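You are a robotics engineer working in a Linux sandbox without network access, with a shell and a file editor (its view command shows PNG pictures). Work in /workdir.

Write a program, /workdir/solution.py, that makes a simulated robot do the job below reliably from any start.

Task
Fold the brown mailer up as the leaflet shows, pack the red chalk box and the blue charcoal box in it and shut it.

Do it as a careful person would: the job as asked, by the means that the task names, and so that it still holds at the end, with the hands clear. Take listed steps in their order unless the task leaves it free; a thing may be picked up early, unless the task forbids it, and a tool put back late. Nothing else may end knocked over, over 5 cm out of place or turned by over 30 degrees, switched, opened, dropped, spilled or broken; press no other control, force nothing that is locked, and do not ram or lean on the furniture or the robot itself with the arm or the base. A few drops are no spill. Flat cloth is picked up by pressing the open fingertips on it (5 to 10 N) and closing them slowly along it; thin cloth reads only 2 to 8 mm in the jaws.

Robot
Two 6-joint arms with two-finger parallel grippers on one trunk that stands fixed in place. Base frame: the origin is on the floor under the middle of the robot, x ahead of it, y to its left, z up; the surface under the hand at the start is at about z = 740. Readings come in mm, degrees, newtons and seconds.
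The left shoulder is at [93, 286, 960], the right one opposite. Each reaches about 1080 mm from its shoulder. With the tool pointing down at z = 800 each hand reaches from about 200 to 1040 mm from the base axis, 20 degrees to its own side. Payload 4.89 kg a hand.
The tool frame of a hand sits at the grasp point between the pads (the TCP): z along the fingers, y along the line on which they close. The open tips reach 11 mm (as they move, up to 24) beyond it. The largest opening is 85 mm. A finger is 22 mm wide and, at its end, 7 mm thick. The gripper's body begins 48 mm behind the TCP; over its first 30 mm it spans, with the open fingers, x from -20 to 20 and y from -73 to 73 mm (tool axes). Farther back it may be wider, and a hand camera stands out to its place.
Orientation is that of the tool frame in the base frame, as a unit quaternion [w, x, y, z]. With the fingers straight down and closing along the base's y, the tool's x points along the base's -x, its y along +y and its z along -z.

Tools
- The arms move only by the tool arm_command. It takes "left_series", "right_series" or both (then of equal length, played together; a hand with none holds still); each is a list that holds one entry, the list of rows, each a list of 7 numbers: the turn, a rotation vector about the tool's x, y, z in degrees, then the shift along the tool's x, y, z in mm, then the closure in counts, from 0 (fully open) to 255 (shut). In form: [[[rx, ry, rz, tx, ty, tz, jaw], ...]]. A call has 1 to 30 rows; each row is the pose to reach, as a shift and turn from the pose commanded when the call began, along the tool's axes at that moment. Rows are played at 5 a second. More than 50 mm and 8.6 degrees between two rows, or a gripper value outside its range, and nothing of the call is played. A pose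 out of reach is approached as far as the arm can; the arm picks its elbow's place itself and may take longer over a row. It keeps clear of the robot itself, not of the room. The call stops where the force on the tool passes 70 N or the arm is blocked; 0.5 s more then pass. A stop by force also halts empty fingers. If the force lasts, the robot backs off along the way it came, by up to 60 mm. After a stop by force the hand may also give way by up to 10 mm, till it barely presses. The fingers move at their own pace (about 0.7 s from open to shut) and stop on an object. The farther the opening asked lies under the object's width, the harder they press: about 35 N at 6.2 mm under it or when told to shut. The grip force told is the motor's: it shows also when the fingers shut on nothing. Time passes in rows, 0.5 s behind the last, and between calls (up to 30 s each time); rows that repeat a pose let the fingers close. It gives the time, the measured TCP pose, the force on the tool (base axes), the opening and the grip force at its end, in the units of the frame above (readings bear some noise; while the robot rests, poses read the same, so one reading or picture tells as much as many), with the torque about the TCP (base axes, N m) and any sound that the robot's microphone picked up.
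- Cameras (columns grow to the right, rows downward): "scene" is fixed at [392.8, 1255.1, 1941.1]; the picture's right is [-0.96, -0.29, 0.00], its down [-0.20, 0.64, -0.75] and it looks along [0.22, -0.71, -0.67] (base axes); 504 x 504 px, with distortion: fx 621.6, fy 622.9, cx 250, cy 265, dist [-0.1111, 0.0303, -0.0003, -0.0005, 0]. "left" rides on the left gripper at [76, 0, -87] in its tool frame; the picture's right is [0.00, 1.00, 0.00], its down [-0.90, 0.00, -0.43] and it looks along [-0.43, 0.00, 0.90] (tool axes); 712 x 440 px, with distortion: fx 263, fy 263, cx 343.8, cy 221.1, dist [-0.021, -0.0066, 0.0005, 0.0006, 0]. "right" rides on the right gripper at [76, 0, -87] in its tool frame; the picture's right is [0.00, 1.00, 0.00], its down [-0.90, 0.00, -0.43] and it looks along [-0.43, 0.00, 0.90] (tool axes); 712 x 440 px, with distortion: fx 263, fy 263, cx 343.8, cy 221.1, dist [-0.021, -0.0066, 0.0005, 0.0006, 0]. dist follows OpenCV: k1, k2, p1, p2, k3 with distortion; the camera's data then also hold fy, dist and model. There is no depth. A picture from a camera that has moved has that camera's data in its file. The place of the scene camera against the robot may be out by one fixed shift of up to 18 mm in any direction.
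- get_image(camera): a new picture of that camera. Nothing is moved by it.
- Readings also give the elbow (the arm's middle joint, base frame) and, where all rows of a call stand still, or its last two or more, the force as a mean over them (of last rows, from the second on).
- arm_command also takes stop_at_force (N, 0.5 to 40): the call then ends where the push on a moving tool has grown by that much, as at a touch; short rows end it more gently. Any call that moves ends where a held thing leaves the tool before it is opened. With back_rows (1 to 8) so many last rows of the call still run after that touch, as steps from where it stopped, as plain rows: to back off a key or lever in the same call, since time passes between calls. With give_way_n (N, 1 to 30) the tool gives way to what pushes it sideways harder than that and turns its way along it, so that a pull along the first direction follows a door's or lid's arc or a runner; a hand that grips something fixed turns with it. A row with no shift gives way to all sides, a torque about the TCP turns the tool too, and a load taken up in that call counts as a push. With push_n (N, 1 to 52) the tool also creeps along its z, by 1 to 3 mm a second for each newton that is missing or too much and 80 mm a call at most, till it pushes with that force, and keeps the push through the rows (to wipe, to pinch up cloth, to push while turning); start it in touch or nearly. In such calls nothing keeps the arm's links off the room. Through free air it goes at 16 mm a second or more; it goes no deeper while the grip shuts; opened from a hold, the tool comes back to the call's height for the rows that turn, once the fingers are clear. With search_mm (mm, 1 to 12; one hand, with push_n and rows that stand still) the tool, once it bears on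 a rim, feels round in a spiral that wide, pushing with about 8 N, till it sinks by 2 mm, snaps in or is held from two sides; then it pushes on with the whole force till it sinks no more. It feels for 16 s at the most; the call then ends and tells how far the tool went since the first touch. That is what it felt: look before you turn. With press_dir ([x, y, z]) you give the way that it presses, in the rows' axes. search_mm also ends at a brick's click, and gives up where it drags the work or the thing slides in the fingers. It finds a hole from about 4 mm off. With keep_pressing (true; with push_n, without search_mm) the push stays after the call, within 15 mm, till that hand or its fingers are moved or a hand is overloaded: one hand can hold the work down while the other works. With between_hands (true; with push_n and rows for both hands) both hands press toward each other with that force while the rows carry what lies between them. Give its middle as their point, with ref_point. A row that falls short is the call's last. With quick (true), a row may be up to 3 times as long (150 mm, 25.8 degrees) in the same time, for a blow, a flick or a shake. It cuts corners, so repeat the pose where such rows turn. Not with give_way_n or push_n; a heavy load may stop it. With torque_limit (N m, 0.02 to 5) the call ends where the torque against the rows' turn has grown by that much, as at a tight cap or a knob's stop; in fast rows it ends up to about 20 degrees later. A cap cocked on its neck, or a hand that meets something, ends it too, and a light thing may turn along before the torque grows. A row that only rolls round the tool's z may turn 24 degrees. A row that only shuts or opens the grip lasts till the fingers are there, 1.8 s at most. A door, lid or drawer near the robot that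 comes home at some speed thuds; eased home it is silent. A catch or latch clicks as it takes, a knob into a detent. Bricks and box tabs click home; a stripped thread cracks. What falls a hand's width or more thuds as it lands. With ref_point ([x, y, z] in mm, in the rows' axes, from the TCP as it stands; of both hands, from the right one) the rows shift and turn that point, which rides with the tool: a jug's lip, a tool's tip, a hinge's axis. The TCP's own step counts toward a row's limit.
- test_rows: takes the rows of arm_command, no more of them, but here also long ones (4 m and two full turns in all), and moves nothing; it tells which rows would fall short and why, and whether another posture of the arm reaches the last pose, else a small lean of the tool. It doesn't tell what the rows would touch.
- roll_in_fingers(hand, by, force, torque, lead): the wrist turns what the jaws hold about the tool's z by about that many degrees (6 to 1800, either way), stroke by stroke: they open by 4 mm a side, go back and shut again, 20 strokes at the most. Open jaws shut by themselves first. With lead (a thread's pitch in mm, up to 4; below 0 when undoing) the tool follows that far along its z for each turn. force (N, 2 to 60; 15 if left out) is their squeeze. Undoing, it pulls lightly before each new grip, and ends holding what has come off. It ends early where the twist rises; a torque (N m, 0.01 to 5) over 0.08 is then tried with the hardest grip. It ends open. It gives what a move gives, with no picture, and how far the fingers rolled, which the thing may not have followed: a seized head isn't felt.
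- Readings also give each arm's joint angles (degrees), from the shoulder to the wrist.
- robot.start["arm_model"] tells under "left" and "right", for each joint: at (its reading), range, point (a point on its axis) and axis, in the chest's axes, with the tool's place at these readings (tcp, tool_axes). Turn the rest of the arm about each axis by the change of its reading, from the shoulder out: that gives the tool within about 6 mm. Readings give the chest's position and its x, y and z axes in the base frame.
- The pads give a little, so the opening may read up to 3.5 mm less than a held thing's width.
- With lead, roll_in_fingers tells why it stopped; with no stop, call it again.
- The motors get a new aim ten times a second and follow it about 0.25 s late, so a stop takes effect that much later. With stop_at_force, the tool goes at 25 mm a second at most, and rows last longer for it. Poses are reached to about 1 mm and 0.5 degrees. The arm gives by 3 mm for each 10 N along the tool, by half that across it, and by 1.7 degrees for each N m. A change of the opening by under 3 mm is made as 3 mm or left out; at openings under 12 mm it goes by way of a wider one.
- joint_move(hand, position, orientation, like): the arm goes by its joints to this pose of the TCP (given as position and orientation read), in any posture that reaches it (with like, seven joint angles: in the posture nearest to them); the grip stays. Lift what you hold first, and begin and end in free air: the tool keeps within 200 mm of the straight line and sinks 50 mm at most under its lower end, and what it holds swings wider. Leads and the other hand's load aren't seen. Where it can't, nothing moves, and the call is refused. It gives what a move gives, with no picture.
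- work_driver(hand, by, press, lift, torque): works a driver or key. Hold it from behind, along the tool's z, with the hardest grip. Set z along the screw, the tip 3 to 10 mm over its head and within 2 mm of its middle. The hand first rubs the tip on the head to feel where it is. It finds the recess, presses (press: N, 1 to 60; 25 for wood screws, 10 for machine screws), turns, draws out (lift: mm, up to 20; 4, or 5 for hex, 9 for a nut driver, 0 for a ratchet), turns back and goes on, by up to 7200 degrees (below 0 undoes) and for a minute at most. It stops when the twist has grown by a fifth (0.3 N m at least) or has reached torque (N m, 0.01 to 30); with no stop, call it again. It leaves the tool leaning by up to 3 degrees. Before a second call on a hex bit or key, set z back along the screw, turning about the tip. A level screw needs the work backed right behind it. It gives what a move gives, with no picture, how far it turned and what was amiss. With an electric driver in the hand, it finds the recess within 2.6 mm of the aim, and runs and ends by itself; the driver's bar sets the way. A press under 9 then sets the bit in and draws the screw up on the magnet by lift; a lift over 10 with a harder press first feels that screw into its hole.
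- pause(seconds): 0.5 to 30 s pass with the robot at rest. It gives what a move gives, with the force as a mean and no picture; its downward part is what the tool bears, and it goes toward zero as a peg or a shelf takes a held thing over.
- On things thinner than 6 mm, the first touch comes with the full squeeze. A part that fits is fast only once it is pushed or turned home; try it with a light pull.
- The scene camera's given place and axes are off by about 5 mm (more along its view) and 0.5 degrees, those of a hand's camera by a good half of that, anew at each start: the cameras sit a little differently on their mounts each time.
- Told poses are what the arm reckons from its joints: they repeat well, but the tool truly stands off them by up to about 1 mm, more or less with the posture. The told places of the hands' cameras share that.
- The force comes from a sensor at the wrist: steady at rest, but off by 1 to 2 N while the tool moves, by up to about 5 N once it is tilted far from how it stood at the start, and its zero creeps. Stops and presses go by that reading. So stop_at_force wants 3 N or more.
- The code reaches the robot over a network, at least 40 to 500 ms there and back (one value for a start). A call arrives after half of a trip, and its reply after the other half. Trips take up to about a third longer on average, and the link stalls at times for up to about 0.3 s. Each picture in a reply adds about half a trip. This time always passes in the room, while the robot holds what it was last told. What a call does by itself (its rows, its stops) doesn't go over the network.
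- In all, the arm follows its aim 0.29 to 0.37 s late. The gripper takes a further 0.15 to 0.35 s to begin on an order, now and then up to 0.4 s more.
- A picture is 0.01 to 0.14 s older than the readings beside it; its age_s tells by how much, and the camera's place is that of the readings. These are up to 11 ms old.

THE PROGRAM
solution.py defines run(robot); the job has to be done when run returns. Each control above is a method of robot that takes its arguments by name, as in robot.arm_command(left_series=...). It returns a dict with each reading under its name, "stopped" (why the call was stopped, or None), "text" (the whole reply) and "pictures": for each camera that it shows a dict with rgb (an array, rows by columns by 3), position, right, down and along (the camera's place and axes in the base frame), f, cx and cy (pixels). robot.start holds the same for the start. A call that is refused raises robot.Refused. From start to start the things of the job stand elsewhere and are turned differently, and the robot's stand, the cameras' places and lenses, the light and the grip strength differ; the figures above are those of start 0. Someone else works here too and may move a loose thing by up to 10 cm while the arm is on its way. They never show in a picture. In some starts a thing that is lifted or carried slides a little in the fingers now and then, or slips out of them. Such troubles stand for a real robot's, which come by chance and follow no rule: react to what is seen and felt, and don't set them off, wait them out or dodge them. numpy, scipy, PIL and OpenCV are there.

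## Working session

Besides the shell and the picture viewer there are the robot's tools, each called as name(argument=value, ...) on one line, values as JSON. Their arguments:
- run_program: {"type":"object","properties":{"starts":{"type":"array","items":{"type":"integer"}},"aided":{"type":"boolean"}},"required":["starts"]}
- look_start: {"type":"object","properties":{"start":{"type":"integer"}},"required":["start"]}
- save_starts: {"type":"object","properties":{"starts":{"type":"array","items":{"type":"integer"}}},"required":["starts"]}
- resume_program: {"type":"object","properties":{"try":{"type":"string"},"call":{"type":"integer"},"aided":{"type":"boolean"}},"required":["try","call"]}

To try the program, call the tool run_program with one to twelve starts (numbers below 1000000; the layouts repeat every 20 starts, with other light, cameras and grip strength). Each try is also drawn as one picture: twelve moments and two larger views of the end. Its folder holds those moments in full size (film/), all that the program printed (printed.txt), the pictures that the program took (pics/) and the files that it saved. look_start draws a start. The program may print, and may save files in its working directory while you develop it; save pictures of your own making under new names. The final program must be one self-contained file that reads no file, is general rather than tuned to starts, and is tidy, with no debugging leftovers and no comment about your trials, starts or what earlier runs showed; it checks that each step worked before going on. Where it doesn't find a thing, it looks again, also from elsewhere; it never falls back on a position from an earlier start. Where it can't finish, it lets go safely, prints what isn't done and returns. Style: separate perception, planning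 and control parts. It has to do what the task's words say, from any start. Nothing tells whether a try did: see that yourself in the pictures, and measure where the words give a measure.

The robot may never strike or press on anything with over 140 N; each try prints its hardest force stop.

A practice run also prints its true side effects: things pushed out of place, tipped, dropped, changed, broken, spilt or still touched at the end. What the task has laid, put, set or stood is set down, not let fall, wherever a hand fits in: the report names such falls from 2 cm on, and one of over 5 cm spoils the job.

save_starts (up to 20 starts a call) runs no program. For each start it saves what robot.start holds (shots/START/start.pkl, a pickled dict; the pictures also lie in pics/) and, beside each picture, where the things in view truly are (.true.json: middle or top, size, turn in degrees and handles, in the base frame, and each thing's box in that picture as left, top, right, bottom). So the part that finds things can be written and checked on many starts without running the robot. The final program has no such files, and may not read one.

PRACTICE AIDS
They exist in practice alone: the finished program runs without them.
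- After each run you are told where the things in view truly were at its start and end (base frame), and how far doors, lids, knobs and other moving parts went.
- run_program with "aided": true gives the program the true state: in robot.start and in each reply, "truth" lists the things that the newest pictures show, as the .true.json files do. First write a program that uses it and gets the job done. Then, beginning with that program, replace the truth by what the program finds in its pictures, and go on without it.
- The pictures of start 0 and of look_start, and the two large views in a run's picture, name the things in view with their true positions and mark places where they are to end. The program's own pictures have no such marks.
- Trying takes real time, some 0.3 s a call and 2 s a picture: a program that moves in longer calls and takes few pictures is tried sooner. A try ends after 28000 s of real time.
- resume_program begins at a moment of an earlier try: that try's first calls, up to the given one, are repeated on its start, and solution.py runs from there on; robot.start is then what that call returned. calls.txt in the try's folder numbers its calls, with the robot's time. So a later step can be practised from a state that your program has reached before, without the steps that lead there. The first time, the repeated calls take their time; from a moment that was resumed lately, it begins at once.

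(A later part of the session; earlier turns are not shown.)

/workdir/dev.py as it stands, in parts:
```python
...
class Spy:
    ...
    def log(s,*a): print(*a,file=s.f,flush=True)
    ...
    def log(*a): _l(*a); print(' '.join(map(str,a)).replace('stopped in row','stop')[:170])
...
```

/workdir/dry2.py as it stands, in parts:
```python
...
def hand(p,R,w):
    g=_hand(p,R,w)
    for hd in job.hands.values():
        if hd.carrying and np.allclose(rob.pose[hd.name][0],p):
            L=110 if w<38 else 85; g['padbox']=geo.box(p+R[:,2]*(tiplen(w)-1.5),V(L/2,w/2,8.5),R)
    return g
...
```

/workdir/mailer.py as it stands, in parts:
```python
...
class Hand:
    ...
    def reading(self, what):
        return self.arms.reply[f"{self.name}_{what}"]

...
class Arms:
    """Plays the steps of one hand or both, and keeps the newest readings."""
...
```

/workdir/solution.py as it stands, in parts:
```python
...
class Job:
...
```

```bash
cd /workdir && cat src/c_plan.py
```

```text
# =============================================================================
# Planning: poses and paths, for the right hand in the mailer's frame unless told
# =============================================================================

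def aim(azimuth, elevation, camera):
    """Tool axes for fingers that come from the right (azimuth 0) or the front (90)."""
    level, height = polar(elevation)
    z = -vec(*polar(-azimuth, level), height)
    x = unit(camera - z * (camera @ z))
    return np.column_stack([x, np.cross(z, x), z])


UPRIGHT = aim(0, 90, -Y)                    # closes along x
ACROSS = aim(0, 90, X)                      # closes along y
SLANT = aim(0, 45, -Y)
ROD = aim(50, 25, -Z)
PINCH = turn(X, 27) @ UPRIGHT               # leans away from the lid
THUMB = aim(12, 48, -Y)
HOLD = turn(Y, 18) @ turn(X, 14) @ UPRIGHT @ turn(Z, -33)

DOWN = aim(0, 90, -X)                       # in the base frame

REST = Pose((200, -60, 150), SLANT)
VIEW = Pose((10, -10, 225), ACROSS, FULL_GAP)
WALL_GRIP = Pose((SIDE_WALL_X, -6, 26), PINCH, 7)
WALL_HOLD = Pose((SIDE_WALL_X, -18, 44), turn(X, 36) @ UPRIGHT, 7)     # leaves the tray free
FRONT_GRIP = Pose((40, -52, 42), ACROSS, 1)
LOOSE_FRONT_GRIP = Pose((0, -55, 28), turn(X, 8) @ ACROSS, 1)          # while the wall leans out
ABOVE_WALL = Pose((SIDE_WALL_X, -50, 120), PINCH, 32)
OVERHANG_AT = 17.0          # the middle of the base lies so far behind the table's edge
TRAY_SHIFT = 62.0           # and the finished tray so much farther


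def extent(axes, direction):
    """How far the shut tips stand out from their middle along a direction."""
    return (FINGER_HALF_WIDTH * abs(axes[:, 0] @ direction)
            + FINGER_THICKNESS * abs(axes[:, 1] @ direction))


def against(point, normal, axes):
    """Shut tips that bear on the card at a point of its middle plane."""
    return Pose(vec(*point) + vec(*normal) * (CARD / 2 + extent(axes, vec(*normal))), axes)


def over_spot(x, y, axes, height=12):
    return Pose((x, y, extent(axes, Z) + height), axes)


# --- Clearing the table and placing the blank (base frame) ---

def vantage_points(side):
    """Poses from which a hand's camera sees its half of the table past the fingers."""
    return [Pose((x, -side * y, TABLE_HEIGHT + z), aim(180, 80, -X), FULL_GAP)
            for x, y, z in ((650, 190, 390), (700, 360, 300), (760, 150, 330), (560, 260, 300))]


def same_place(one, other, distance, angle, period=360):
    return (np.linalg.norm((one.origin - other.origin)[:2]) < distance
            and abs(wrap(one.yaw - other.yaw, period)) < angle)


def footprint(points):
    return cv2.convexHull(np.float32(points[:, :2]))


def blank_footprint(blank):
    return footprint(blank.to_base(np.vstack(list(folded_panels({}).values()))))


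def box_rim(box, place):
    corners = place.to_base(box_corners(box)[:4])
    return ramp([*corners, corners[0]], 17)


def clearance(points, footprints):
    return min(-cv2.pointPolygonTest(shape, (float(p[0]), float(p[1])), True)
               for shape in footprints for p in points)


def probing_lane(side, blank, boxes):
    """The x to start from and a y on this side where a finger can feel for the table's edge."""
    shapes = [blank_footprint(blank), *(footprint(box_rim(*item)) for item in boxes.items())]
    nearest = float(shapes[0][..., 0].min())
    lanes = [ramp([(nearest - 80, -side * y), (nearest + 90, -side * y)], 12)
             for y in (340, 380, 300, 420, 260)]
    return max(lanes, key=lambda lane: min(clearance(lane, shapes), 50))[0]


def blank_route(blank, goal):
    """Frames on the way to the goal: toward the edge, round, and out over the edge."""
    twist = wrap(goal.yaw - blank.yaw)
    x, y, _ = goal.to_local(blank.origin)
    depth = np.clip(y, 10, 55)
    keys = [(x, y, 0), (x / 2, depth, twist / 10), (0, depth, twist), (0, 0, twist)]
    route = [blank]
    for start, end in zip(keys, keys[1:]):
        count = int(max(np.abs(np.subtract(end, start)) / (7, 7, 2.5))) + 2
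        route += [Frame(goal.to_base((x, y, 0)), blank.yaw + angle)
                  for x, y, angle in ramp([start, end], count)[1:]]
    return route


def working_room(route, work):
    """What the blank sweeps on its route and where the hands come down to the table."""
    middle = [(x * side, y, 0) for x, y in ((245, -30), (245, 190), (140, 290))
              for side in (RIGHT, LEFT)]
    lane = [(x, y, 0) for x, y in rectangle(200, 310, 145, 195)]
    return [*map(blank_footprint, route), footprint(work.to_base(middle)),
            footprint(work.to_base(lane))]


def parking_place(box, side, work, taken):
    places = [Frame(work.to_base((side * x, 85, 0)), work.yaw + 90) for x in range(300, 440, 10)]
    return max(places, key=lambda place: min(clearance(box_rim(box, place), taken), 35))


def box_grasp(box, place, side, depth):
    """Open fingers round a box, so deep below its top, the wrist near the middle of its range."""
    yaw = side * (45 + wrap(side * place.yaw - 45, 180))
    return Pose(place.to_base((0, 0, box.height - depth)), aim(0, 90, vec(*-polar(yaw), 0)),
                box.width + 28)


def carry_path(start, goal):
    """Low over the table, and turning only once the box is away from its neighbours."""
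    lifted = start.shifted(0, 0, 18)
    middle = lifted._replace(tip=(lifted.tip + (*goal.tip[:2], lifted.tip[2])) / 2)
    return [lifted, middle, goal._replace(tip=vec(*goal.tip[:2], lifted.tip[2])), goal]


ARM_AXIS, UPRIGHT_REACH, WRIST_TO_TIP = (60, 420), 895.0, 266.0


class Clamp:
    """One finger of each open hand in opposite nooks of the blank, which leaves it no way to go.
    The hands are tipped a little, so that their other fingers pass over the card."""

    def __init__(self, route, work):
        self.work = work
        middle = route[len(route) // 2].yaw
        self.right_end = 1 if wrap(middle) < 0 else -1
        self.diagonal = 1 if wrap(middle + 90, 180) < 0 else -1
        self.camera = X * self.right_end * self.diagonal

    def pose(self, side, blank, play=0.0, lift=0.0):
        """The tips brush the table, except where they cross its edge; they lean to reach far."""
        end = side * self.right_end
        back = end * self.diagonal
        pad = vec(end * (NOOK[0] + FINGER_HALF_WIDTH + play + 0.5), back * (NOOK[1] + play), 0)
        from_edge = abs(self.work.to_local(blank.to_base(pad))[1] + OVERHANG_AT)
        height = np.interp(from_edge, (16, 26), (0.9, 0.0)) + lift
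        reach = np.linalg.norm(blank.to_base(pad * (1, 0, 0))[:2] - vec(*ARM_AXIS) * (1, -side))
        lean = np.degrees(np.arcsin(np.clip((reach - UPRIGHT_REACH) / WRIST_TO_TIP * 1.2, 0, 0.5)))
        tilt = turn(Y, -end * lean) @ turn(X, -back * 6)
        tip = pad - tilt[:, 1] * back * FULL_GAP / 2
        tip += Z * (height + FINGER_HALF_WIDTH * abs(tilt[2, 0]))
        return blank.pose_to_base(Pose(tip, tilt @ aim(0, 90, self.camera), FULL_GAP))


def first_stage(route):
    """As much of a route as the wrists can follow without taking hold anew."""
    return [frame for frame in route if abs(frame.yaw - route[0].yaw) < 100]


# --- Folding ---

class Stroke(NamedTuple):
    """The way to a panel, the push that bends it, and the way out as it springs back."""
    approach: list
    bend: list
    leave: list
    speed: float = 40.0


class Hold(NamedTuple):
    """The way to a spot where the work is pressed down, the first step off it, and the way out."""
    approach: list
    force: float
    step_off: tuple
    leave: list


SEESAW = aim(90, 18, -Z)
UNDER_WING = aim(0, 28, Z)
LEANING = turn(X, 6) @ aim(0, 78, -Y)
ON_PANEL = turn(X, 12) @ ACROSS
LEVEL = aim(0, 20, -Y)

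BEFORE_SEESAW = {
    LEFT: [Pose((60, -120, 200), SEESAW), over_spot(30, -92, SEESAW, 20)],
    RIGHT: [Pose(tip, UNDER_WING) for tip in ((220, 100, 150), (145, 170, 60), (145, 170, 13))]}
SEESAW_DOWN = over_spot(30, -92, SEESAW, -19)
BELOW_WING = Pose((98, 170, 13), UNDER_WING)

HOLD_FROM_FRONT = Hold([over_spot(30, -92, SEESAW, 30), over_spot(10, 5, SEESAW, 30),
                        over_spot(10, 5, SEESAW)], 38, (0, 0, 40), [Pose((45, -60, 120), SEESAW)])
HOLD_FROM_ABOVE = Hold([Pose(tip, LEANING) for tip in ((28, -25, 100), (28, 18, 40), (28, 28, 14))],
                       35, (0, -8, 30), [Pose((45, -20, 110), LEANING), REST])
HOLD_BASE = Hold([Pose((45, -25, 110), HOLD), Pose((26, 8, 30), HOLD), over_spot(26, 10, HOLD)],
                 30, (5, -5, 40), [Pose((45, -30, 110), HOLD)])
HOLD_FAR_PANEL = Hold([Pose(tip, ON_PANEL) for tip in ((20, -40, 130), (-114, -30, 110),
                                                       (-114, 8, 16))],
                      25, (0, -8, 40), [Pose((-114, -30, 110), ON_PANEL),
                                        Pose((20, -40, 130), ON_PANEL)])
HOLD_FAR_WALL = Hold([Pose(tip, THUMB) for tip in ((90, -30, 140), (30, -10, 130), (-30, 26, 95),
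                                                   (-84, 26, 80), (-84, 26, 72))],
                     25, (8, 0, 25), [Pose((30, -10, 130), THUMB)])
HOLD_NEAR_WALL = Hold([Pose(tip, LEVEL) for tip in ((125, 0, 100), (84.4, 10, 78), (84.4, 10, 72))],
                      22, (10, 0, 20), [REST])


def back_wall_stroke():
    """A finger under the lid's wing carries lid and back wall up and over."""
    def at(angle):
        y, z = polar(angle, np.interp(angle, (90, 125), (118, 74)))
        x = np.interp(angle, (100, 125), (98, 62))
        return against((x, HALF_DEPTH + y, z + CARD / 2), (0, *polar(angle - 90)), UNDER_WING)

    return Stroke([], [at(a) for a in (*np.linspace(18, 130, 16), *np.linspace(134, 150, 5))],
                  [*map(at, np.linspace(145, 68, 11)), Pose((220, 110, 120), UNDER_WING)])


def front_wall_stroke():
    """From beyond the table's edge the finger takes the wall on its side, then on its tip."""
    def at(angle):
        def ray(a):
            return vec(0, *polar(180 - a))

        slope, overlap = 45 + max(angle - 100, 0) / 2, 10
        up = ray(slope + 90) * FINGER_HALF_WIDTH
        if angle <= slope:
            tip = ray(angle) * WALL_HEIGHT - ray(slope) * overlap - up
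        else:
            tip = ray(angle) * (WALL_HEIGHT - overlap) - up
        tip += vec(50, -HALF_DEPTH, CARD / 2) + ray(angle - 90) * CARD / 2
        return Pose(tip, aim(90, slope, -up))

    start = at(-14)
    return Stroke([start.shifted(100, -10, 120), start.shifted(0, -30, 100),
                   start.shifted(0, -30, 0), start],
                  [at(a) for a in (*np.linspace(-6, 130, 18), *np.linspace(134, 153, 5))],
                  [*map(at, np.linspace(148, 65, 11)), Pose((80, -130, 100), start.axes),
                   Pose((200, -100, 130), start.axes), Pose((200, -100, 110), SLANT)])


def flap_pose(hinge_x, wall_y, height, lever, angle):
    """The finger on a flap with an upright hinge: near edge up to 90 degrees, far edge after."""
    if angle <= 90:
        radius, edge = lever + 5, -FINGER_HALF_WIDTH
    else:
        radius, edge = np.interp(angle, (90, 125), (lever - 17, lever)), FINGER_HALF_WIDTH
    x, y = polar(angle, radius) + polar(angle - 90, CARD / 2)
    return vec(hinge_x + x + 5, wall_y - y - edge, height)


def ear_stroke(end):
    """For the back ear (end 1) or the front ear (end -1)."""
    def at(angle):
        wall_y = np.interp(angle, (0, 60, 100, 145), (54, 51, 52, 56))
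        return Pose(flap_pose(EAR_HINGE, wall_y, 20, 33, angle) * (1, end, 1), SLANT)

    return Stroke([Pose((170, end * 100, 70), SLANT), Pose((125, end * 100, 20), SLANT)],
                  [at(a) for a in np.linspace(0, 148, 15)],
                  [*map(at, np.linspace(148, 90, 4)), Pose((125, end * 25, 30), SLANT),
                   Pose((170, end * 25, 70), SLANT)])


def wing_stroke():
    def at(angle):
        lid_y = np.interp(angle, (0, 30, 100, 145, 165), (54, 50, 53, 57, 58))
        return Pose(flap_pose(WING_HINGE, lid_y, 103, 36, angle), SLANT)

    return Stroke([Pose(tip, SLANT) for tip in ((190, 20, 130), (170, 85, 120), (123, 85, 103))],
                  [at(a) for a in (*np.linspace(0, 45, 5), *np.linspace(50, 168, 12))],
                  [*map(at, np.linspace(168, 90, 5)), Pose((125, 20, 112), SLANT),
                   Pose((180, 0, 140), SLANT)])


def side_stroke(hinge_x, top):
    """The finger gets under the overhanging front edge of a side panel and lifts it."""
    lever = 42

    def at(angle):
        (x, z), (nx, nz) = polar(angle, lever), polar(angle - 90)
        y = np.interp(angle, (38, 55), (-32, -10))
        return against((hinge_x + x, y, z + CARD / 2), (nx, 0, nz), ROD)

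    x = hinge_x + lever
    return Stroke([Pose((200, -75, 90), SLANT), Pose((x + 15, -75, 60), ROD),
                   Pose((x + 10, -70, -24), ROD), Pose((x, -32, -24), ROD)],
                  [at(a) for a in np.linspace(0, top, 13)],
                  [*map(at, np.linspace(top - 10, 45, 5)), Pose((x + 25, -70, 30), ROD),
                   Pose((210, -70, 70), SLANT), REST], speed=12)


def nudge_path():
    """Folding the ears drags the long walls outward; a push on each brings it back."""
    return [Pose(tip, SLANT) for tip in (
        (170, 95, 110), (110, 95, 110), (110, 57.5, 110), (110, 85, 110), (170, 85, 110),
        (170, -90, 90), (70, -90, 48), (70, -64.5, 48), (70, -90, 48), (180, -90, 100))]


def astride_side(inner, outer):
    """Open jaws round a side wall, from the (x, z) of the inner and of the outer tip."""
    (x, z), across = np.add(inner, outer) / 2, np.subtract(outer, inner)
    return Pose((x, WALL_GRIP.tip[1], z), turn(Y, -bearing(across)) @ PINCH,
                np.linalg.norm(across))


def roll_legs():
    """Legs (poses, speed) in which the outer finger stands the outer wall up and the inner one
    turns the inner wall down. The last one rises, so that the tab doesn't jam on the base."""
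    def plough(x, z):
        return astride_side((x - 47, z + 17), (x, z))

    return [([plough(220, 120), plough(215, 62)], 30),
            ([plough(130, 62), plough(108, 52), plough(90, 47)], 10),
            ([astride_side((47, 42), (90, 32)), astride_side((56, 21), (90, 16))], 3),
            ([astride_side((68, 20), (90, 18)), astride_side((77, 25), (90, 25))], 1.5)]


# --- The lid: its angle is 0 upright and 90 shut; points are (y, z) ---

OPEN_LID = -34.0            # where it rests once the tuck flap is folded
AJAR_LID = 56.0             # and where it springs back to if the flap has stayed outside


def lid_point(lid, along=LID_DEPTH, lift=0.0):
    return (vec(HALF_DEPTH + CARD / 2, WALL_HEIGHT + CARD / 2) + polar(90 + lid, along)
            + polar(lid, lift))


def tuck_point(lid, tuck, along, lift=0.0):
    return lid_point(lid) + polar(90 + lid + tuck, along) + polar(lid + tuck, lift)


def tuck_grip(lid, tuck):
    return Pose((10, *tuck_point(lid, tuck, 26)), turn(X, lid + tuck) @ ACROSS)


def tuck_stroke():
    """The gripped flap is turned forward while the lid is bent back out of the way."""
    start, end = tuck_grip(-1, 0).opened(50), tuck_grip(-37, 80).opened(30)
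    return Stroke([Pose((180, 0, 240), SLANT), start.shifted(0, 0, 55), start],
                  [tuck_grip(*a) for a in ramp([(0, 0), (-68, 140)], 22)],
                  [tuck_grip(*a) for a in ramp([(-68, 140), (-37, 80)], 8)]
                  + [end] * 5 + [end.shifted(*-70 * end.axes[:, 2]), Pose((150, -30, 240), ACROSS)])


def astride_lid(rear, front):
    across = rear - front
    return Pose((0, *(rear + front) / 2), turn(X, bearing(across)) @ ACROSS,
                np.linalg.norm(across))


def behind_lid(rear, lean):
    return astride_lid(rear, rear - polar(lean, FULL_GAP - 1))


def lid_swing():
    """The rear finger brings the lid forward: first the pad on its top, then the tip on it."""
    def pad_on_top(angle, room=0):
        return behind_lid(lid_point(angle, lift=CARD / 2) + (room, -16), 0)

    def tip_on_lid(angle):
        along = np.interp(angle, (0, 45), (83, 72))
        return behind_lid(lid_point(angle, along, CARD / 2), np.interp(angle, (10, 45), (0, 15)))

    start = pad_on_top(OPEN_LID, room=16)
    return ([start._replace(tip=(60, 20, 215)), start.shifted(0, 0, 70), start],
            [*map(pad_on_top, np.linspace(OPEN_LID, 0, 6)),
             *map(tip_on_lid, np.linspace(5, 45, 8))])


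def lid_tucking(start):
    """The front finger swings up round the flap's edge, folds the flap in till it clears the front
    wall, and gives it up once it is inside, while the rear finger takes the lid down."""
    keys = np.vstack([ramp([(46, 25, 46), (46, 50, 40), (47, 72, 36), (49, 92, 34),
                            (52, 110, 32)], 21), ramp([(54, 110, 32), (68, 110, 28)], 8)])
    keys[:, 0] = np.maximum(keys[:, 0], start)
    rising = [behind_lid(lid_point(keys[0, 0], 70, CARD / 2), lean) for lean in range(15, -31, -5)]
    steering = [astride_lid(lid_point(lid, 70, CARD / 2), tuck_point(lid, flap, at, CARD / 2))
                for lid, flap, at in keys]
    lowering = [astride_lid(lid_point(lid, along, CARD / 2), vec(y, z))
                for lid, along, y, z in ramp([(68, 70, -42, 68), (74, 72, -50, 68),
                                              (79, 75, -62, 68), (83, 79, -72, 66),
                                              (89, 84, -80, 60)], 20)]
    return rising + steering + lowering


# --- Packing ---

GRIP_DEPTH = 10.0           # a box is held by its top, since the knuckles stay above the walls
CARRY_HEIGHT = 88.0


class Slot(NamedTuple):
    """Where in the tray a box is let go (the fingertips' place), and the y at which it ends."""
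    tip: tuple
    y: float


def slot_for(box, first):
    """The first box goes in at the middle and is pushed to the back, the other in front of it.
    Both keep a little away from the hand that holds the tray."""
    inside = HALF_DEPTH - CARD / 2
    if first:
        return Slot((6, 0, 14), inside - box.width / 2)
    y = -inside + 16.5 + box.width / 2
    return Slot((13, y, CARD + box.height + 1.5), y)


def way_over_wall(slot, gap):
    """From beside the tray to above the slot, in front of the lid's wing."""
    return [Pose((*at, CARRY_HEIGHT), ACROSS, gap) for at in ((185, -20), (60, -12), slot.tip[:2])]


def in_tray(y, z, x=8):
    """Shut fingers, which lean back where their knuckles come near the front wall."""
    return Pose((x, y, z), turn(X, min(y, 0) / 4) @ ACROSS)


def way_off_wall(gap):
    """A box that leans on the wall from inside is taken by its end, drawn out and laid down."""
    return [Pose((x, -14, z), aim(0, 55, X), gap)
            for x, z in ((68, 67), (130, 155), (280, 120), (290, 85), (370, 16))]


def between_walls(place, tray):
    x, y, _ = tray.to_local(place.origin)
    return abs(x) < SIDE_WALL_X and abs(y) < HALF_DEPTH


def lies_in_tray(box, place, tray, front=-46):
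    """Whether a box is inside, clear of where the lid's wings and the tuck flap go."""
    x, y, _ = tray.to_local(place.to_base(box_corners(box))).T
    return np.abs(x).max() < 71 and y.min() > front and y.max() < 58
```

```bash
cd /workdir && cat src/a_model.py src/d_control.py
```

```text
"""Fold a roll-end mailer, pack two boxes in it and shut it.

The flat blank is slid to the table's front edge, where a finger gets under its
panels. Card springs back, so each crease is bent well past a right angle while
the other hand holds the work. Lengths are in mm, angles in degrees, forces in N.

Parts: model, perception, planning, control, and the job that ties them together.
"""
import re
from contextlib import contextmanager, suppress
from itertools import product
from typing import NamedTuple

import cv2
import numpy as np
from scipy.ndimage import map_coordinates
from scipy.optimize import least_squares, minimize
from scipy.spatial.transform import Rotation


# =============================================================================
# Model: frames, the mailer, the boxes and the gripper
# =============================================================================

def vec(*values):
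    return np.array(values, float)


def unit(v):
    return v / np.linalg.norm(v)


def polar(angle, radius=1.0):
    return radius * vec(np.cos(np.radians(angle)), np.sin(np.radians(angle)))


def bearing(v):
    return float(np.degrees(np.arctan2(v[1], v[0])))


def wrap(angle, period=360.0):
    return (angle + period / 2) % period - period / 2


def turn(axis, angle):
    return Rotation.from_rotvec(np.asarray(axis, float) * angle, degrees=True).as_matrix()


def ramp(keys, count):
    """Evenly spread rows along the straight pieces between the key rows."""
    keys = np.array(keys, float)
    at = np.linspace(0, len(keys) - 1, count)
    return np.column_stack([np.interp(at, np.arange(len(keys)), column) for column in keys.T])


X, Y, Z = np.eye(3)
RIGHT, LEFT = 1, -1
SIDE_NAME = {RIGHT: "right", LEFT: "left"}


class Pose(NamedTuple):
    """A hand: the point midway between its fingertips, its tool axes and its opening."""
    tip: np.ndarray
    axes: np.ndarray
    gap: float = 0.0

    @property
    def tcp(self):
        return np.asarray(self.tip) - self.axes[:, 2] * finger_reach(self.gap)

    def shifted(self, *by):
        return self._replace(tip=np.asarray(self.tip) + by)

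    def opened(self, gap):
        return self._replace(gap=gap)


class Frame(NamedTuple):
    """Where a thing lies. A mailer's frame is under the middle of its base, with x to the
    right and y toward the lid. With side LEFT the frame is mirrored in x, so that one plan
    serves both hands."""
    origin: np.ndarray
    yaw: float
    side: int = RIGHT

    @property
    def matrix(self):
        return turn(Z, self.yaw) * (self.side, 1, 1)

    def to_base(self, points):
        return np.asarray(points) @ self.matrix.T + self.origin

    def to_local(self, points):
        return (np.asarray(points) - self.origin) @ self.matrix

    def pose_to_base(self, pose):
        axes = self.matrix @ pose.axes * (1, self.side, 1)
        return Pose(self.to_base(pose.tip), axes, pose.gap)

    def pose_to_local(self, pose):
        axes = self.matrix.T @ pose.axes * (1, self.side, 1)
        return Pose(self.to_local(pose.tip), axes, pose.gap)

    def shifted(self, *by):
        return self._replace(origin=self.to_base(by))

    def seen_by(self, side):
        return self._replace(side=side)


class Panel(NamedTuple):
    """A piece of the flat blank, which folds up about the line through pivot along axis."""
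    parent: str
    pivot: tuple
    axis: tuple
    outline: list


class Box(NamedTuple):
    name: str
    length: float
    width: float
    height: float
    colour: tuple           # mixes of red, green and blue that are all high on it


def rectangle(x0, x1, y0, y1):
    return [(x0, y0), (x1, y0), (x1, y1), (x0, y1)]


TABLE_HEIGHT = 740.0        # roughly; it is measured by touch
CARD = 3.0                  # thickness
HALF_DEPTH = 51.5           # hinges of the front and back wall
EAR_HINGE, SIDE_HINGE, TOP_HINGE, WING_HINGE = 85.0, 88.0, 146.3, 77.0
WALL_HEIGHT, LID_DEPTH = 58.0, 99.5
SIDE_WALL_X = 84.6          # middle of a finished double wall
SIDE_WALL_THICKNESS = 9.6
NOOK = (132.5, 52.9)        # inside corner of the outline between an ear and a side panel


def mailer_panels():
    ear = [(85, 54), (128.5, 54), (132.5, 58), (132.5, 91), (108, 105.7), (85, 107)]
    wing = [(77, 111), (87.5, 113.4), (97, 119.3), (107, 128.5), (125, 153.5), (125, 185.2),
            (77, 202.2)]
    tuck = [(-71, 209), (71, 209), (71, 240), (65, 255), (50, 261), (-50, 261), (-65, 255),
            (-71, 240)]
    inner = [(153.1, -48.5), (209.3, -45.5), (209.3, 45.5), (153.1, 48.5)]
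    panels = {
        "base": Panel("", (0, 0), (1, 0), rectangle(-88, 88, -51.5, 51.5)),
        "front wall": Panel("base", (0, -51.5), (-1, 0), rectangle(-85, 85, -109.4, -51.5)),
        "back wall": Panel("base", (0, 51.5), (1, 0), rectangle(-85, 85, 51.5, 109.5)),
        "lid": Panel("back wall", (0, 109.5), (1, 0), rectangle(-77, 77, 109.5, 209)),
        "tuck flap": Panel("lid", (0, 209), (1, 0), tuck),
    }
    for side, word in SIDE_NAME.items():
        for name, parent, hinge, outline in (
                ("front ear", "front wall", EAR_HINGE, [(x, -y) for x, y in ear]),
                ("back ear", "back wall", EAR_HINGE, ear),
                ("lid wing", "lid", WING_HINGE, wing),
                ("outer wall", "base", SIDE_HINGE, rectangle(88, 146.3, -52.9, 52.9)),
                ("wall top", f"{word} outer wall", TOP_HINGE,
                 rectangle(146.3, 153.1, -48.9, 48.9)),
                ("inner wall", f"{word} wall top", 153.1, inner)):
            panels[f"{word} {name}"] = Panel(parent, (side * hinge, 0), (0, -side),
                                             [(side * x, y) for x, y in outline])
    return panels


PANELS = mailer_panels()
BLUE = Box("blue charcoal box", 110.0, 35.0, 17.0, ((-1, 0, 1), (0, -1.5, 1.5)))
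RED = Box("red chalk box", 85.0, 45.0, 17.0, ((1, -2, 1), (1, 0, -1)))


def folded_panels(angles):
    """The corners of each panel's middle plane in the mailer's frame, at these fold angles."""
    placed, corners = {"": (np.eye(3), vec(0, 0, CARD / 2))}, {}
    for name, panel in PANELS.items():
        axes, origin = placed[panel.parent]
        fold, pivot = turn((*panel.axis, 0), angles.get(name, 0)), vec(*panel.pivot, 0)
        placed[name] = axes, origin = axes @ fold, axes @ (pivot - fold @ pivot) + origin
        corners[name] = np.array(panel.outline) @ axes[:, :2].T + origin
    return corners


def box_corners(box):
    foot = rectangle(-box.length / 2, box.length / 2, -box.width / 2, box.width / 2)
    return np.array([(x, y, z) for z in (0, box.height) for x, y in foot])


FULL_GAP = 85.0
FINGER_HALF_WIDTH, FINGER_THICKNESS = 11.0, 7.0


def finger_reach(gap):
    """How far the tips stand beyond the TCP; they swing on a parallel linkage."""
    return np.sqrt(57.5 ** 2 - (gap / 2 - 5.7) ** 2) - 33.5
# =============================================================================
# Control: the arms
# =============================================================================

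class Unfinished(Exception):
    """The job can't go on."""


class Slipped(Exception):
    """The carried box has left the fingers."""


class Hand:
    """One arm. Poses are given in self.frame, or in the base frame where base is set."""
    SETTING_ROWS = 16

    def __init__(self, arms, side):
        self.arms, self.side, self.name = arms, side, SIDE_NAME[side]
        self.frame = Frame(vec(0, 0, 0), 0.0)
        self.carrying = None
        self.gap = self.width
        self.sync()

    def reading(self, what):
        return self.arms.reply[f"{self.name}_{what}"]

    @property
    def width(self):
        return self.reading("width")

    @property
    def force(self):
        return np.array(self.reading("ft_force"))

    @property
    def base_pose(self):
        return Pose(self.tcp + self.axes[:, 2] * finger_reach(self.gap), self.axes, self.gap)

    @property
    def pose(self):
        return self.frame.pose_to_local(self.base_pose)

    @property
    def touch_point(self):
        """Where the fingertips truly are, which under load is not where they were sent."""
        return self.reading("position") + self.axes[:, 2] * finger_reach(self.gap)

    def sync(self):
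        """Take the commanded pose from the readings, allowing for the give of the arm."""
        w, x, y, z = self.reading("orientation")
        self.axes = Rotation.from_quat((x, y, z, w)).as_matrix()
        self.tcp = np.array(self.reading("position"))
        if np.linalg.norm(self.force) > 3:
            self.tcp -= self.axes @ (self.axes.T @ self.force * (0.15, 0.15, 0.3))

    def rows(self, goals, speed=40.0):
        """Steps (tcp, axes, gap) through these goals, of at most speed mm each."""
        tcp, axes, steps = self.tcp, self.axes, []
        twist = np.clip(0.6 * speed, 1.5, 8)
        for goal_tcp, goal_axes, gap in goals:
            swing = Rotation.from_matrix(axes.T @ goal_axes).as_rotvec(degrees=True)
            count = int(np.ceil(max(np.linalg.norm(goal_tcp - tcp) / speed,
                                    np.linalg.norm(swing) / twist, 1) - 1e-6))
            steps += [(tcp + (goal_tcp - tcp) * share, axes @ turn(swing, share), gap)
                      for share in np.arange(1, count + 1) / count]
            tcp, axes = goal_tcp, goal_axes
        return steps

    def plan(self, poses, base=False, dwell=0, **pace):
        poses = poses if base else map(self.frame.pose_to_base, poses)
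        steps = self.rows([(pose.tcp, pose.axes, pose.gap) for pose in poses], **pace)
        return steps + steps[-1:] * dwell

    def move(self, *poses, **how):
        self.arms.play({self: self.plan(poses, **how)})

    def grip(self, gap, dwell=5):
        self.arms.play({self: [(self.tcp, self.axes, gap)] * dwell})

    def feel(self, pose, force, speed=5.0, base=False):
        """Move until something pushes back; tells whether something did."""
        return self.arms.play({self: self.plan([pose], base, speed=speed)}, stop_at_force=force)

    def probe(self, pose, speed):
        """Where something firm stands on the way to a pose (base frame). The force is unsteady
        in motion, so a touch counts only if it comes again at the same place."""
        last = None
        while self.feel(pose, force=4, speed=speed, base=True):
            if last is not None and np.linalg.norm(self.touch_point - last) < 2:
                return self.touch_point
            last = self.touch_point
        raise Unfinished("the table is not felt")

    def press(self, force, dwell=10, slide=()):
        """Press down, slide through any poses, and keep pressing until this hand is moved."""
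        steps = [(self.tcp, self.axes, self.gap)] * dwell + self.plan(slide, speed=3)
        self.arms.play({self: steps}, push_n=force, keep_pressing=True,
                       press_dir=[float(v) for v in -self.axes[2]])

    def drag(self, *by):
        """Take along what lies under the fingertips."""
        self.press(5, dwell=6, slide=[self.pose.shifted(*by)])

    def back_off(self, *by, speed=40.0):
        """Leave a touch or a press, after which the commanded pose is known again."""
        self.move(self.pose.shifted(*by), speed=speed, dwell=1)
        self.sync()

    @contextmanager
    def holding(self, hold):
        self.move(*hold.approach[:-1], speed=30)
        self.move(hold.approach[-1], speed=20, dwell=1)
        free = self.force
        self.press(hold.force)
        if (self.force - free)[2] < hold.force / 2:
            raise Unfinished(f"the {self.name} hand found nothing to hold down")
        yield
        self.back_off(*hold.step_off)
        self.move(*hold.leave)

    def stroke(self, stroke, free=None):
        """Bend a panel and wait for its crease to set; tells how hard the panel pushed back."""
        if stroke.approach:
            self.move(*stroke.approach, dwell=8)
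        free = self.force if free is None else free
        self.move(*stroke.bend, speed=stroke.speed)
        self.grip(self.gap, dwell=self.SETTING_ROWS)
        spring = np.linalg.norm(self.force - free)
        self.move(*stroke.leave)
        return spring

    def picture(self):
        return self.arms.picture(self.name)


class Arms:
    """Plays the steps of one hand or both, and keeps the newest readings."""
    MOST_ROWS = 30

    def __init__(self, robot):
        self.robot, self.reply = robot, robot.start
        self.clicks = 0
        self.hands = {side: Hand(self, side) for side in (RIGHT, LEFT)}

    def picture(self, camera):
        return Picture(self.robot.get_image(camera=camera)["pictures"][camera])

    def move_both(self, poses, **how):
        """Move each side through the poses that the function gives for it."""
        self.play({hand: hand.plan(poses(side), **how) for side, hand in self.hands.items()})

    def feel_both(self, poses, force, base=False):
        return self.play({hand: hand.plan(poses(side), base, speed=4)
                          for side, hand in self.hands.items()}, stop_at_force=force)

    def play(self, steps, **options):
        """Tells whether the move ended at an expected touch."""
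        restarts = 0
        while any(steps.values()):
            count = min(self.MOST_ROWS, max(map(len, steps.values())))
            batch = {hand: (rows + rows[-1:] * count or [(hand.tcp, hand.axes, hand.gap)] * count)
                     [:count] for hand, rows in steps.items()}
            stop = self.send(batch, options)
            if not stop:
                steps = {hand: rows[count:] for hand, rows in steps.items()}
            elif "left the tool" in stop and restarts < 8:
                # Card that slides between the fingers is also told as a lost thing.
                if any(hand.carrying for hand in steps):
                    raise Slipped
                restarts += 1
                row = re.search(r"row (\d+)", self.reply["text"])
                done = int(row.group(1)) - 1 if row else 0
                steps = {hand: hand.rows(rows[done:]) for hand, rows in steps.items()}
            elif "stop_at_force" in options and "as was asked" in stop:
                return True
            else:
                raise Unfinished(f"an arm was stopped ({self.reply['stopped']})")
        return False

    def send(self, batch, options):
        series = {f"{hand.name}_series": [[self.row(hand, *step) for step in rows]]
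                  for hand, rows in batch.items()}
        self.reply = self.robot.arm_command(**series, **options)
        self.clicks += "click" in str(self.reply.get("heard"))
        stop = self.reply["stopped"] and self.reply["text"]
        short = "out of reach" in self.reply["text"]
        for hand, rows in batch.items():
            hand.tcp, hand.axes, hand.gap = rows[-1]
            if stop or short or "push_n" in options:
                hand.sync()
        if short:
            raise Unfinished("a pose is out of reach")
        return stop

    @staticmethod
    def row(hand, tcp, axes, gap):
        swing = Rotation.from_matrix(hand.axes.T @ axes).as_rotvec(degrees=True)
        closure = 255 if gap <= 0 else max(0, (85.2 - gap) * 3)
        return [float(v) for v in (*swing, *hand.axes.T @ (tcp - hand.tcp), closure)]
```

```bash
cd /workdir && cat dev.py tmp/stub.py t.py lg.sh ed.py build.py; cat runs/046_start21/calls.txt | tail -50 | tr '\n' ';'
```

```text
"""dev wrapper: logging, optional truth stubs"""
import sys,pickle,importlib,traceback,numpy as np
sys.path.insert(0,'/workdir')
import mailer as M
np.set_printoptions(precision=1,suppress=True,linewidth=200)
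SHORT={'front wall':'F','back wall':'B','lid':'lid','tuck flap':'tuck'}
for w,c in(('right','r'),('left','l')):
    SHORT.update({f'{w} front ear':c+'fe',f'{w} back ear':c+'be',f'{w} lid wing':c+'wing',f'{w} outer wall':c+'out',f'{w} wall top':c+'top',f'{w} inner wall':c+'in'})
class Spy:
    def __init__(s,robot,n=0):
        s.r=robot; s.start=robot.start; s.Refused=robot.Refused; s.n=n; s.T={}; s.old={}; s.job=None; s.step=''; s.pics=[]; s.f=open('log.txt','w'); s.pos={}
        s.absorb(robot.start)
    def log(s,*a): print(*a,file=s.f,flush=True)
    def absorb(s,r):
        t=r.get('truth') or []
        if isinstance(t,dict): t=t['things']
        for x in t: s.T[x['name'].replace('brown mailer ','')]=x
    def state(s):
        new={SHORT[n]:round(x['now']) for n,x in s.T.items() if 'now' in x and n in SHORT}
        w=s.job and s.job.work
        for n,k in(('brown mailer','M'),('blue charcoal box','blue'),('red chalk box','red')):
            x=s.T.get(n)
            if x:
                c=np.array(x['centre']); y=x['yaw']
                if w is not None: c=w.to_local(c); y=M.wrap(y-w.yaw)
                new[k]=(*[int(round(v)) for v in c],int(round(y)),x.get('tilt'))
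        d=' '.join(f'{k}={v}'.replace(', ',',') for k,v in sorted(new.items()) if s.old.get(k,0)!=v); s.old=new; return d
    def __getattr__(s,name):
        def call(**kw):
            fr=[f for f in traceback.extract_stack() if f.filename.endswith('mailer.py') and f.name not in('play','send','move','<genexpr>','<lambda>','attempt','<listcomp>','picture','run')]
            tag='.'.join(f.name for f in fr[-2:])
            r=getattr(s.r,name)(**kw); s.n+=1; s.absorb(r)
            hs=[h for h in('left','right') if h+'_series' in kw]
            o=' '.join(f"{h[0]}:F{np.array(r[h+'_ft_force'])} w{r[h+'_width']} g{r[h+'_gripper_force']}" for h in hs)
            ex=[l[:110] for l in r['text'].split('\n') if not l.startswith(('time','chest','left_','right_','left joints','right joints'))] if hs else [str(kw)]
            s.log(f"#{s.n} t{r.get('time')} {tag} {o} | {s.state()}",' '.join(ex)[:300])
            if name=='get_image':
                s.pics.append(dict(n=s.n,cam=kw['camera'],tag=tag,step=s.step,truth=dict(s.T),work=s.job.work and tuple(s.job.work),table=s.job.table,data={k:v for k,v in r['pictures'][kw['camera']].items() if k!='rgb'}))
                pickle.dump(s.pics,open('pics.pkl','wb'))
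            return r
        return call
def stubs(spy,which):
    fr=lambda x,z:M.Frame(np.array([*x['centre'][:2],z]),x['yaw'])
    if 'blank' in which:
        M.locate_blank=lambda pics,z:fr(spy.T['brown mailer'],z)
        M.blank_still_at=lambda pics,f:M.same_place(fr(spy.T['brown mailer'],0),f,8,3)
    if 'box' in which: M.locate_box=lambda pics,box,z,*a,**k:box.name in spy.T and fr(spy.T[box.name],z) or None
def run(robot,stub=(),last=None,resume=None,hook=None):
    st=None
    if resume:
        st=pickle.load(open(f'/workdir/runs/{resume[0]}/state.pkl','rb'))[resume[1]]
    spy=Spy(robot,st['n'] if st else 0); stubs(spy,stub)
    job=spy.job=M.Job(spy); states={}; steps=job.steps(); k0=0
    if st:
        k0=resume[1]; job.table=st['table']; job.blank=st['blank']; job.boxes=st['boxes']
        if st['work']: job.work_at(st['work'])
        job.tray_holder=st['holder'] and job.hands[st['holder']]
        for side,(tcp,axes,gap) in st['hands'].items(): h=job.hands[side]; h.tcp,h.axes,h.gap=tcp,axes,gap
        spy.T={**st['T'],**spy.T}
    _s=M.Hand.stroke
    def stroke(h,*a,**k):
        v=_s(h,*a,**k); spy.log(f'   spring {v:.2f}'); return v
    M.Hand.stroke=stroke
    for k,(name,step) in list(enumerate(steps))[k0:last]:
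        states[k]=dict(n=spy.n,table=job.table,blank=job.blank,boxes=dict(job.boxes),work=job.work,holder=job.tray_holder and job.tray_holder.side,hands={s:(h.tcp,h.axes,h.gap) for s,h in job.hands.items()},T=dict(spy.T))
        pickle.dump(states,open('state.pkl','wb'))
        spy.step=name; spy.log(f'== {k} {name} (after call {spy.n})')
        try:
            step()
            if hook: hook(job,k,spy)
        except (M.Unfinished,robot.Refused) as e:
            spy.log('STOPPED',e); print('STOPPED at',k,name,'call',spy.n,str(e)[:300]); job.stand_clear(); break
    spy.old={}; d=spy.state(); spy.log('END',d); print('calls',spy.n,d)
def attach(robot,run,step,n=0,holder=None):
    """a Job at an arbitrary moment of an earlier run (work frame from the start of that step)"""
    st=pickle.load(open(f'/workdir/runs/{run}/state.pkl','rb'))[step]
    spy=Spy(robot,n); job=spy.job=M.Job(spy); job.table=st['table']; job.blank=st['blank']; job.boxes=st['boxes']; job.work_at(st['work'])
    job.tray_holder=job.hands.get(holder or st['holder']); spy.T={**st['T'],**spy.T}
    if n==st['n']:
        for side,(tcp,axes,gap) in st['hands'].items(): h=job.hands[side]; h.tcp,h.axes,h.gap=tcp,axes,gap
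    else:
        for h in job.hands.values(): h.gap=0 if h.width<1 else h.width
    _l=spy.log
    def log(*a): _l(*a); print(' '.join(map(str,a)).replace('stopped in row','stop')[:170])
    spy.log=log
    return job,spy
import sys; sys.path.insert(0,'/workdir')
from t import run
import dev,slip,mailer as M
from mailer import *
def run(robot):
    job,spy=dev.attach(robot,'033_start15',12,262)
    print(job.tuck_lid_in(job.right,AJAR_LID))
#!/bin/bash
# lg.sh RUN from_step to_step
sed -n "/^== $2 /,/^== ${3:-99} /p" runs/$1/log.txt | sed 's/stopped in row/stop/; s/the force on the tool changed.*/TOUCH/; s/ g[0-9.]* / /g; s/ t[0-9.]* / /; s/  */ /g' | cut -c1-${4:-160}
P,C,J,A,S='src/c_plan.py','src/d_control.py','src/e_job.py','src/a_model.py','src/b_see.py'
def sub(f,a,b):
    s=open(f).read(); assert s.count(a)==1,(f,a,s.count(a)); open(f,'w').write(s.replace(a,b))
def between(f,a,b,new):
    s=open(f).read(); i=s.index(a); j=s.index(b,i) if b else len(s); open(f,'w').write(s[:i]+new+s[j:])
import glob
open('/workdir/mailer.py','w').write('\n\n'.join(open(f).read().rstrip('\n')+'\n' for f in sorted(glob.glob('/workdir/src/*.py'))))
166 446.4 s arm_command;167 449.0 s arm_command;168 451.8 s arm_command;169 453.1 s arm_command;170 456.6 s arm_command;171 457.8 s arm_command;172 460.5 s arm_command;173 463.2 s arm_command;174 466.4 s arm_command;175 467.7 s arm_command;176 470.8 s arm_command;177 471.9 s arm_command;178 473.5 s arm_command;179 476.0 s arm_command;180 477.7 s arm_command;181 479.9 s arm_command;182 484.2 s arm_command;183 486.2 s arm_command;184 487.5 s arm_command;185 490.6 s arm_command;186 492.8 s arm_command;187 495.5 s arm_command;188 497.4 s arm_command;189 500.8 s arm_command;190 504.5 s arm_command;191 508.6 s arm_command;192 512.5 s arm_command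;193 515.2 s arm_command;194 517.8 s arm_command;195 519.3 s arm_command;196 522.2 s arm_command;197 524.1 s arm_command;198 525.5 s arm_command;199 527.6 s arm_command;200 528.5 s arm_command;201 532.3 s arm_command;202 536.4 s arm_command;203 540.4 s arm_command;204 542.9 s arm_command;205 547.4 s arm_command;206 549.7 s arm_command;207 553.6 s arm_command;208 557.5 s arm_command;209 559.9 s arm_command;210 563.8 s arm_command;211 567.7 s arm_command;212 570.1 s arm_command;213 574.0 s arm_command;214 576.1 s arm_command;215 582.9 s arm_command;
```

```bash
cd /workdir
cp tmp/stub.py solution.py && cat > t.py <<'E'
import dev,mailer as M
def run(robot):
    def hook(job,k,spy):
        if k==1: print('work',job.work,'table',job.table)
    _e=M.Job.feel_edge
    def fe(job,hand):
        p=_e(job,hand); print(hand.name,'edge',p); return p
    M.Job.feel_edge=fe
    dev.run(robot,last=2,hook=hook)
E
```

```text
(no output)
```

run_program(starts=[18], aided=true)

```text
start 18: the program ran to its end; ended at 44 s after 21 calls; force stops 0; side effects: none; picture: runs/047_start18/film.png
truly, at the start (base frame, mm): brown mailer middle [748.0, 42.0, 741.0], turned -118.0 degrees; red chalk box middle [719.0, -236.0, 748.0], turned 135.0 degrees; brown mailer inside top [752.0, 40.0, 743.0], turned -118.0 degrees; blue charcoal box middle [838.0, 366.0, 748.0], turned -156.0 degrees; brown mailer left front ear middle [729.0, 174.0, 741.0], turned to -0.0 degrees (shut 90.0, open 0.0); brown mailer right inner wall middle [663.0, -119.0, 741.0], turned to -0.0 degrees (shut 90.0, open 0.0); brown mailer right wall top middle [678.0, -91.0, 741.0], turned to -0.0 degrees (shut 90.0, open 0.0); brown mailer right front ear middle [628.0, -16.0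, 741.0], turned to -0.0 degrees (shut 90.0, open 0.0); brown mailer right outer wall middle [693.0, -62.0, 741.0], turned to -0.0 degrees (shut 90.0, open 0.0); brown mailer left inner wall middle [833.0, 202.0, 741.0], turned to -0.0 degrees (shut 90.0, open 0.0); brown mailer left wall top middle [819.0, 174.0, 741.0], turned to -0.0 degrees (shut 90.0, open 0.0); brown mailer front wall middle [677.0, 79.0, 741.0], turned to 0.0 degrees (shut 90.0, open 0.0); brown mailer left outer wall middle [803.0, 145.0, 741.0], turned to -0.0 degrees (shut 90.0, open 0.0); brown mailer right back ear middle [768.0, -90.0, 741.0], turned to 0.0 degrees (shut 90.0, open 0.0); brown mailer left back ear middle [868.0, 99.0, 741.0], turned to 0.0 degrees (shut 90.0, open 0.0); brown mailer right lid wing middle [843.0, -120.0, 741.0], turned to 0.0 degrees (shut 90.0, open 0.0)
truly, at the end (base frame, mm): brown mailer middle [748.0, 42.0, 741.0], turned -118.0 degrees; red chalk box middle [719.0, -236.0, 748.0], turned 135.0 degrees; brown mailer inside top [752.0, 40.0, 743.0], turned -118.0 degrees; blue charcoal box middle [838.0, 366.0, 748.0], turned -156.0 degrees; brown mailer left front ear middle [729.0, 174.0, 741.0], turned to -0.0 degrees (shut 90.0, open 0.0); brown mailer right inner wall middle [663.0, -119.0, 741.0], turned to -0.0 degrees (shut 90.0, open 0.0); brown mailer right wall top middle [678.0, -91.0, 741.0], turned to -0.0 degrees (shut 90.0, open 0.0); brown mailer left inner wall middle [833.0, 202.0, 741.0], turned to -0.0 degrees (shut 90.0, open 0.0); brown mailer left wall top middle [819.0, 174.0, 741.0], turned to -0.0 degrees (shut 90.0, open 0.0); brown mailer front wall middle [677.0, 79.0, 741.0], turned to 0.0 degrees (shut 90.0, open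 0.0); brown mailer left outer wall middle [803.0, 145.0, 741.0], turned to -0.0 degrees (shut 90.0, open 0.0); brown mailer right outer wall middle [693.0, -62.0, 741.0], turned to -0.0 degrees (shut 90.0, open 0.0); brown mailer right back ear middle [768.0, -90.0, 741.0], turned to 0.0 degrees (shut 90.0, open 0.0); brown mailer right lid wing middle [843.0, -120.0, 741.0], turned to 0.0 degrees (shut 90.0, open 0.0); brown mailer right front ear middle [628.0, -16.0, 741.0], turned to -0.0 degrees (shut 90.0, open 0.0); brown mailer left back ear middle [868.0, 99.0, 741.0], turned to 0.0 degrees (shut 90.0, open 0.0)
truly, parts that move: brown mailer left front ear turns from 90 (shut) to 0 (open) degrees: -0 at the start, -0 to -0 on the way, -0 at the end; brown mailer right inner wall turns from 90 (shut) to 0 (open) degrees: -0 at the start, -0 to -0 on the way, -0 at the end; brown mailer right wall top turns from 90 (shut) to 0 (open) degrees: -0 at the start, -0 to -0 on the way, -0 at the end; brown mailer right front ear turns from 90 (shut) to 0 (open) degrees: -0 at the start, -0 to -0 on the way, -0 at the end; brown mailer right outer wall turns from 90 (shut) to 0 (open) degrees: -0 at the start, -0 to -0 on the way, -0 at the end; brown mailer left inner wall turns from 90 (shut) to 0 (open) degrees: -0 at the start, -0 to -0 on the way, -0 at the end; brown mailer left wall top turns from 90 (shut) to 0 (open) degrees: -0 at the start, -0 to -0 on the way, -0 at the end; brown mailer front wall turns from 90 (shut) to 0 (open) degrees: 0 at the start, 0 to 0 on the way, 0 at the end
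right edge [ 595.1 -340.   740.4]
left edge [595.  340.  740.4]
work Frame(origin=array([612. ,   0. , 740.4]), yaw=-89.98358883829778, side=1) table 740.3834564102551
calls 21 M=(-42,136,1,-28,0) blue=(-366,226,8,-66,0) red=(236,107,8,-135,0)
```

```bash
cd /workdir && cat > t.py <<'E'
import dev,mailer as M,numpy as np
def run(robot):
    _s=M.Arms.send
    def send(a,batch,options):
        r=_s(a,batch,options)
        if a.robot.n>=37:
            for h in a.hands.values(): a.robot.log('    ',h.name,'tcp',np.array(h.reading('position')),'goal',batch[h][-1][0] if h in batch else None,'J',np.array(h.reading('joint angles')),'T',np.array(h.reading('torque')))
        return r
    M.Arms.send=send
    dev.run(robot,last=3)
E
```

```text
(no output)
```

run_program(starts=[18], aided=true)

```text
start 18: the program ran to its end; ended at 94 s after 45 calls; force stops 0; side effects: none; picture: runs/048_start18/film.png
truly, at the start (base frame, mm): brown mailer middle [748.0, 42.0, 741.0], turned -118.0 degrees; red chalk box middle [719.0, -236.0, 748.0], turned 135.0 degrees; brown mailer inside top [752.0, 40.0, 743.0], turned -118.0 degrees; blue charcoal box middle [838.0, 366.0, 748.0], turned -156.0 degrees; brown mailer left front ear middle [729.0, 174.0, 741.0], turned to -0.0 degrees (shut 90.0, open 0.0); brown mailer right inner wall middle [663.0, -119.0, 741.0], turned to -0.0 degrees (shut 90.0, open 0.0); brown mailer right wall top middle [678.0, -91.0, 741.0], turned to -0.0 degrees (shut 90.0, open 0.0); brown mailer right front ear middle [628.0, -16.0, 741.0], turned to -0.0 degrees (shut 90.0, open 0.0); brown mailer right outer wall middle [693.0, -62.0, 741.0], turned to -0.0 degrees (shut 90.0, open 0.0); brown mailer left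 inner wall middle [833.0, 202.0, 741.0], turned to -0.0 degrees (shut 90.0, open 0.0); brown mailer left wall top middle [819.0, 174.0, 741.0], turned to -0.0 degrees (shut 90.0, open 0.0); brown mailer front wall middle [677.0, 79.0, 741.0], turned to 0.0 degrees (shut 90.0, open 0.0); brown mailer left outer wall middle [803.0, 145.0, 741.0], turned to -0.0 degrees (shut 90.0, open 0.0); brown mailer right back ear middle [768.0, -90.0, 741.0], turned to 0.0 degrees (shut 90.0, open 0.0); brown mailer left back ear middle [868.0, 99.0, 741.0], turned to 0.0 degrees (shut 90.0, open 0.0); brown mailer right lid wing middle [843.0, -120.0, 741.0], turned to 0.0 degrees (shut 90.0, open 0.0)
truly, at the end (base frame, mm): brown mailer middle [613.0, 0.0, 742.0], turned -90.0 degrees; red chalk box middle [696.0, -370.0, 748.0], turned 0.0 degrees; brown mailer inside top [617.0, 0.0, 743.0], turned -90.0 degrees; blue charcoal box middle [838.0, 366.0, 748.0], turned -156.0 degrees; brown mailer left wall top middle [614.0, 150.0, 742.0], turned to 0.0 degrees (shut 90.0, open 0.0); brown mailer right wall top middle [612.0, -150.0, 742.0], turned to 0.0 degrees (shut 90.0, open 0.0); brown mailer left outer wall middle [614.0, 117.0, 742.0], turned to 0.1 degrees (shut 90.0, open 0.0); brown mailer right inner wall middle [611.0, -181.0, 742.0], turned to 0.0 degrees (shut 90.0, open 0.0); brown mailer left inner wall middle [614.0, 181.0, 742.0], turned to 0.0 degrees (shut 90.0, open 0.0); brown mailer right outer wall middle [612.0, -118.0, 742.0], turned to 0.0 degrees (shut 90.0, open 0.0); brown mailer left front ear middle [535.0, 108.0, 741.0], turned to -0.3 degrees (shut 90.0, open 0.0); brown mailer right back ear middle [691.0, -108.0, 742.0], turned to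 0.0 degrees (shut 90.0, open 0.0); brown mailer right front ear middle [533.0, -107.0, 741.0], turned to 0.0 degrees (shut 90.0, open 0.0); brown mailer left back ear middle [693.0, 107.0, 742.0], turned to 0.1 degrees (shut 90.0, open 0.0); brown mailer right lid wing middle [772.0, -99.0, 742.0], turned to 0.0 degrees (shut 90.0, open 0.0); brown mailer front wall middle [533.0, 1.0, 741.0], turned to -0.0 degrees (shut 90.0, open 0.0)
truly, parts that move: brown mailer left front ear turns from 90 (shut) to 0 (open) degrees: -0 at the start, -0.5 to -0 on the way, -0.3 at the end; brown mailer right inner wall turns from 90 (shut) to 0 (open) degrees: -0 at the start, -0 to -0 on the way, 0 at the end; brown mailer right wall top turns from 90 (shut) to 0 (open) degrees: -0 at the start, -0 to -0 on the way, 0 at the end; brown mailer right front ear turns from 90 (shut) to 0 (open) degrees: -0 at the start, -0 to -0 on the way, 0 at the end; brown mailer right outer wall turns from 90 (shut) to 0 (open) degrees: -0 at the start, -0 to -0 on the way, 0 at the end; brown mailer left inner wall turns from 90 (shut) to 0 (open) degrees: -0 at the start, -0 to -0 on the way, 0 at the end; brown mailer left wall top turns from 90 (shut) to 0 (open) degrees: -0 at the start, -0 to -0 on the way, 0 at the end; brown mailer front wall turns from 90 (shut) to 0 (open) degrees: 0 at the start, 0 to 0 on the way, -0 at the end
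calls 45 M=(0,1,2,0,0) blue=(-366,226,8,-66,0) red=(370,84,8,90,0)
```

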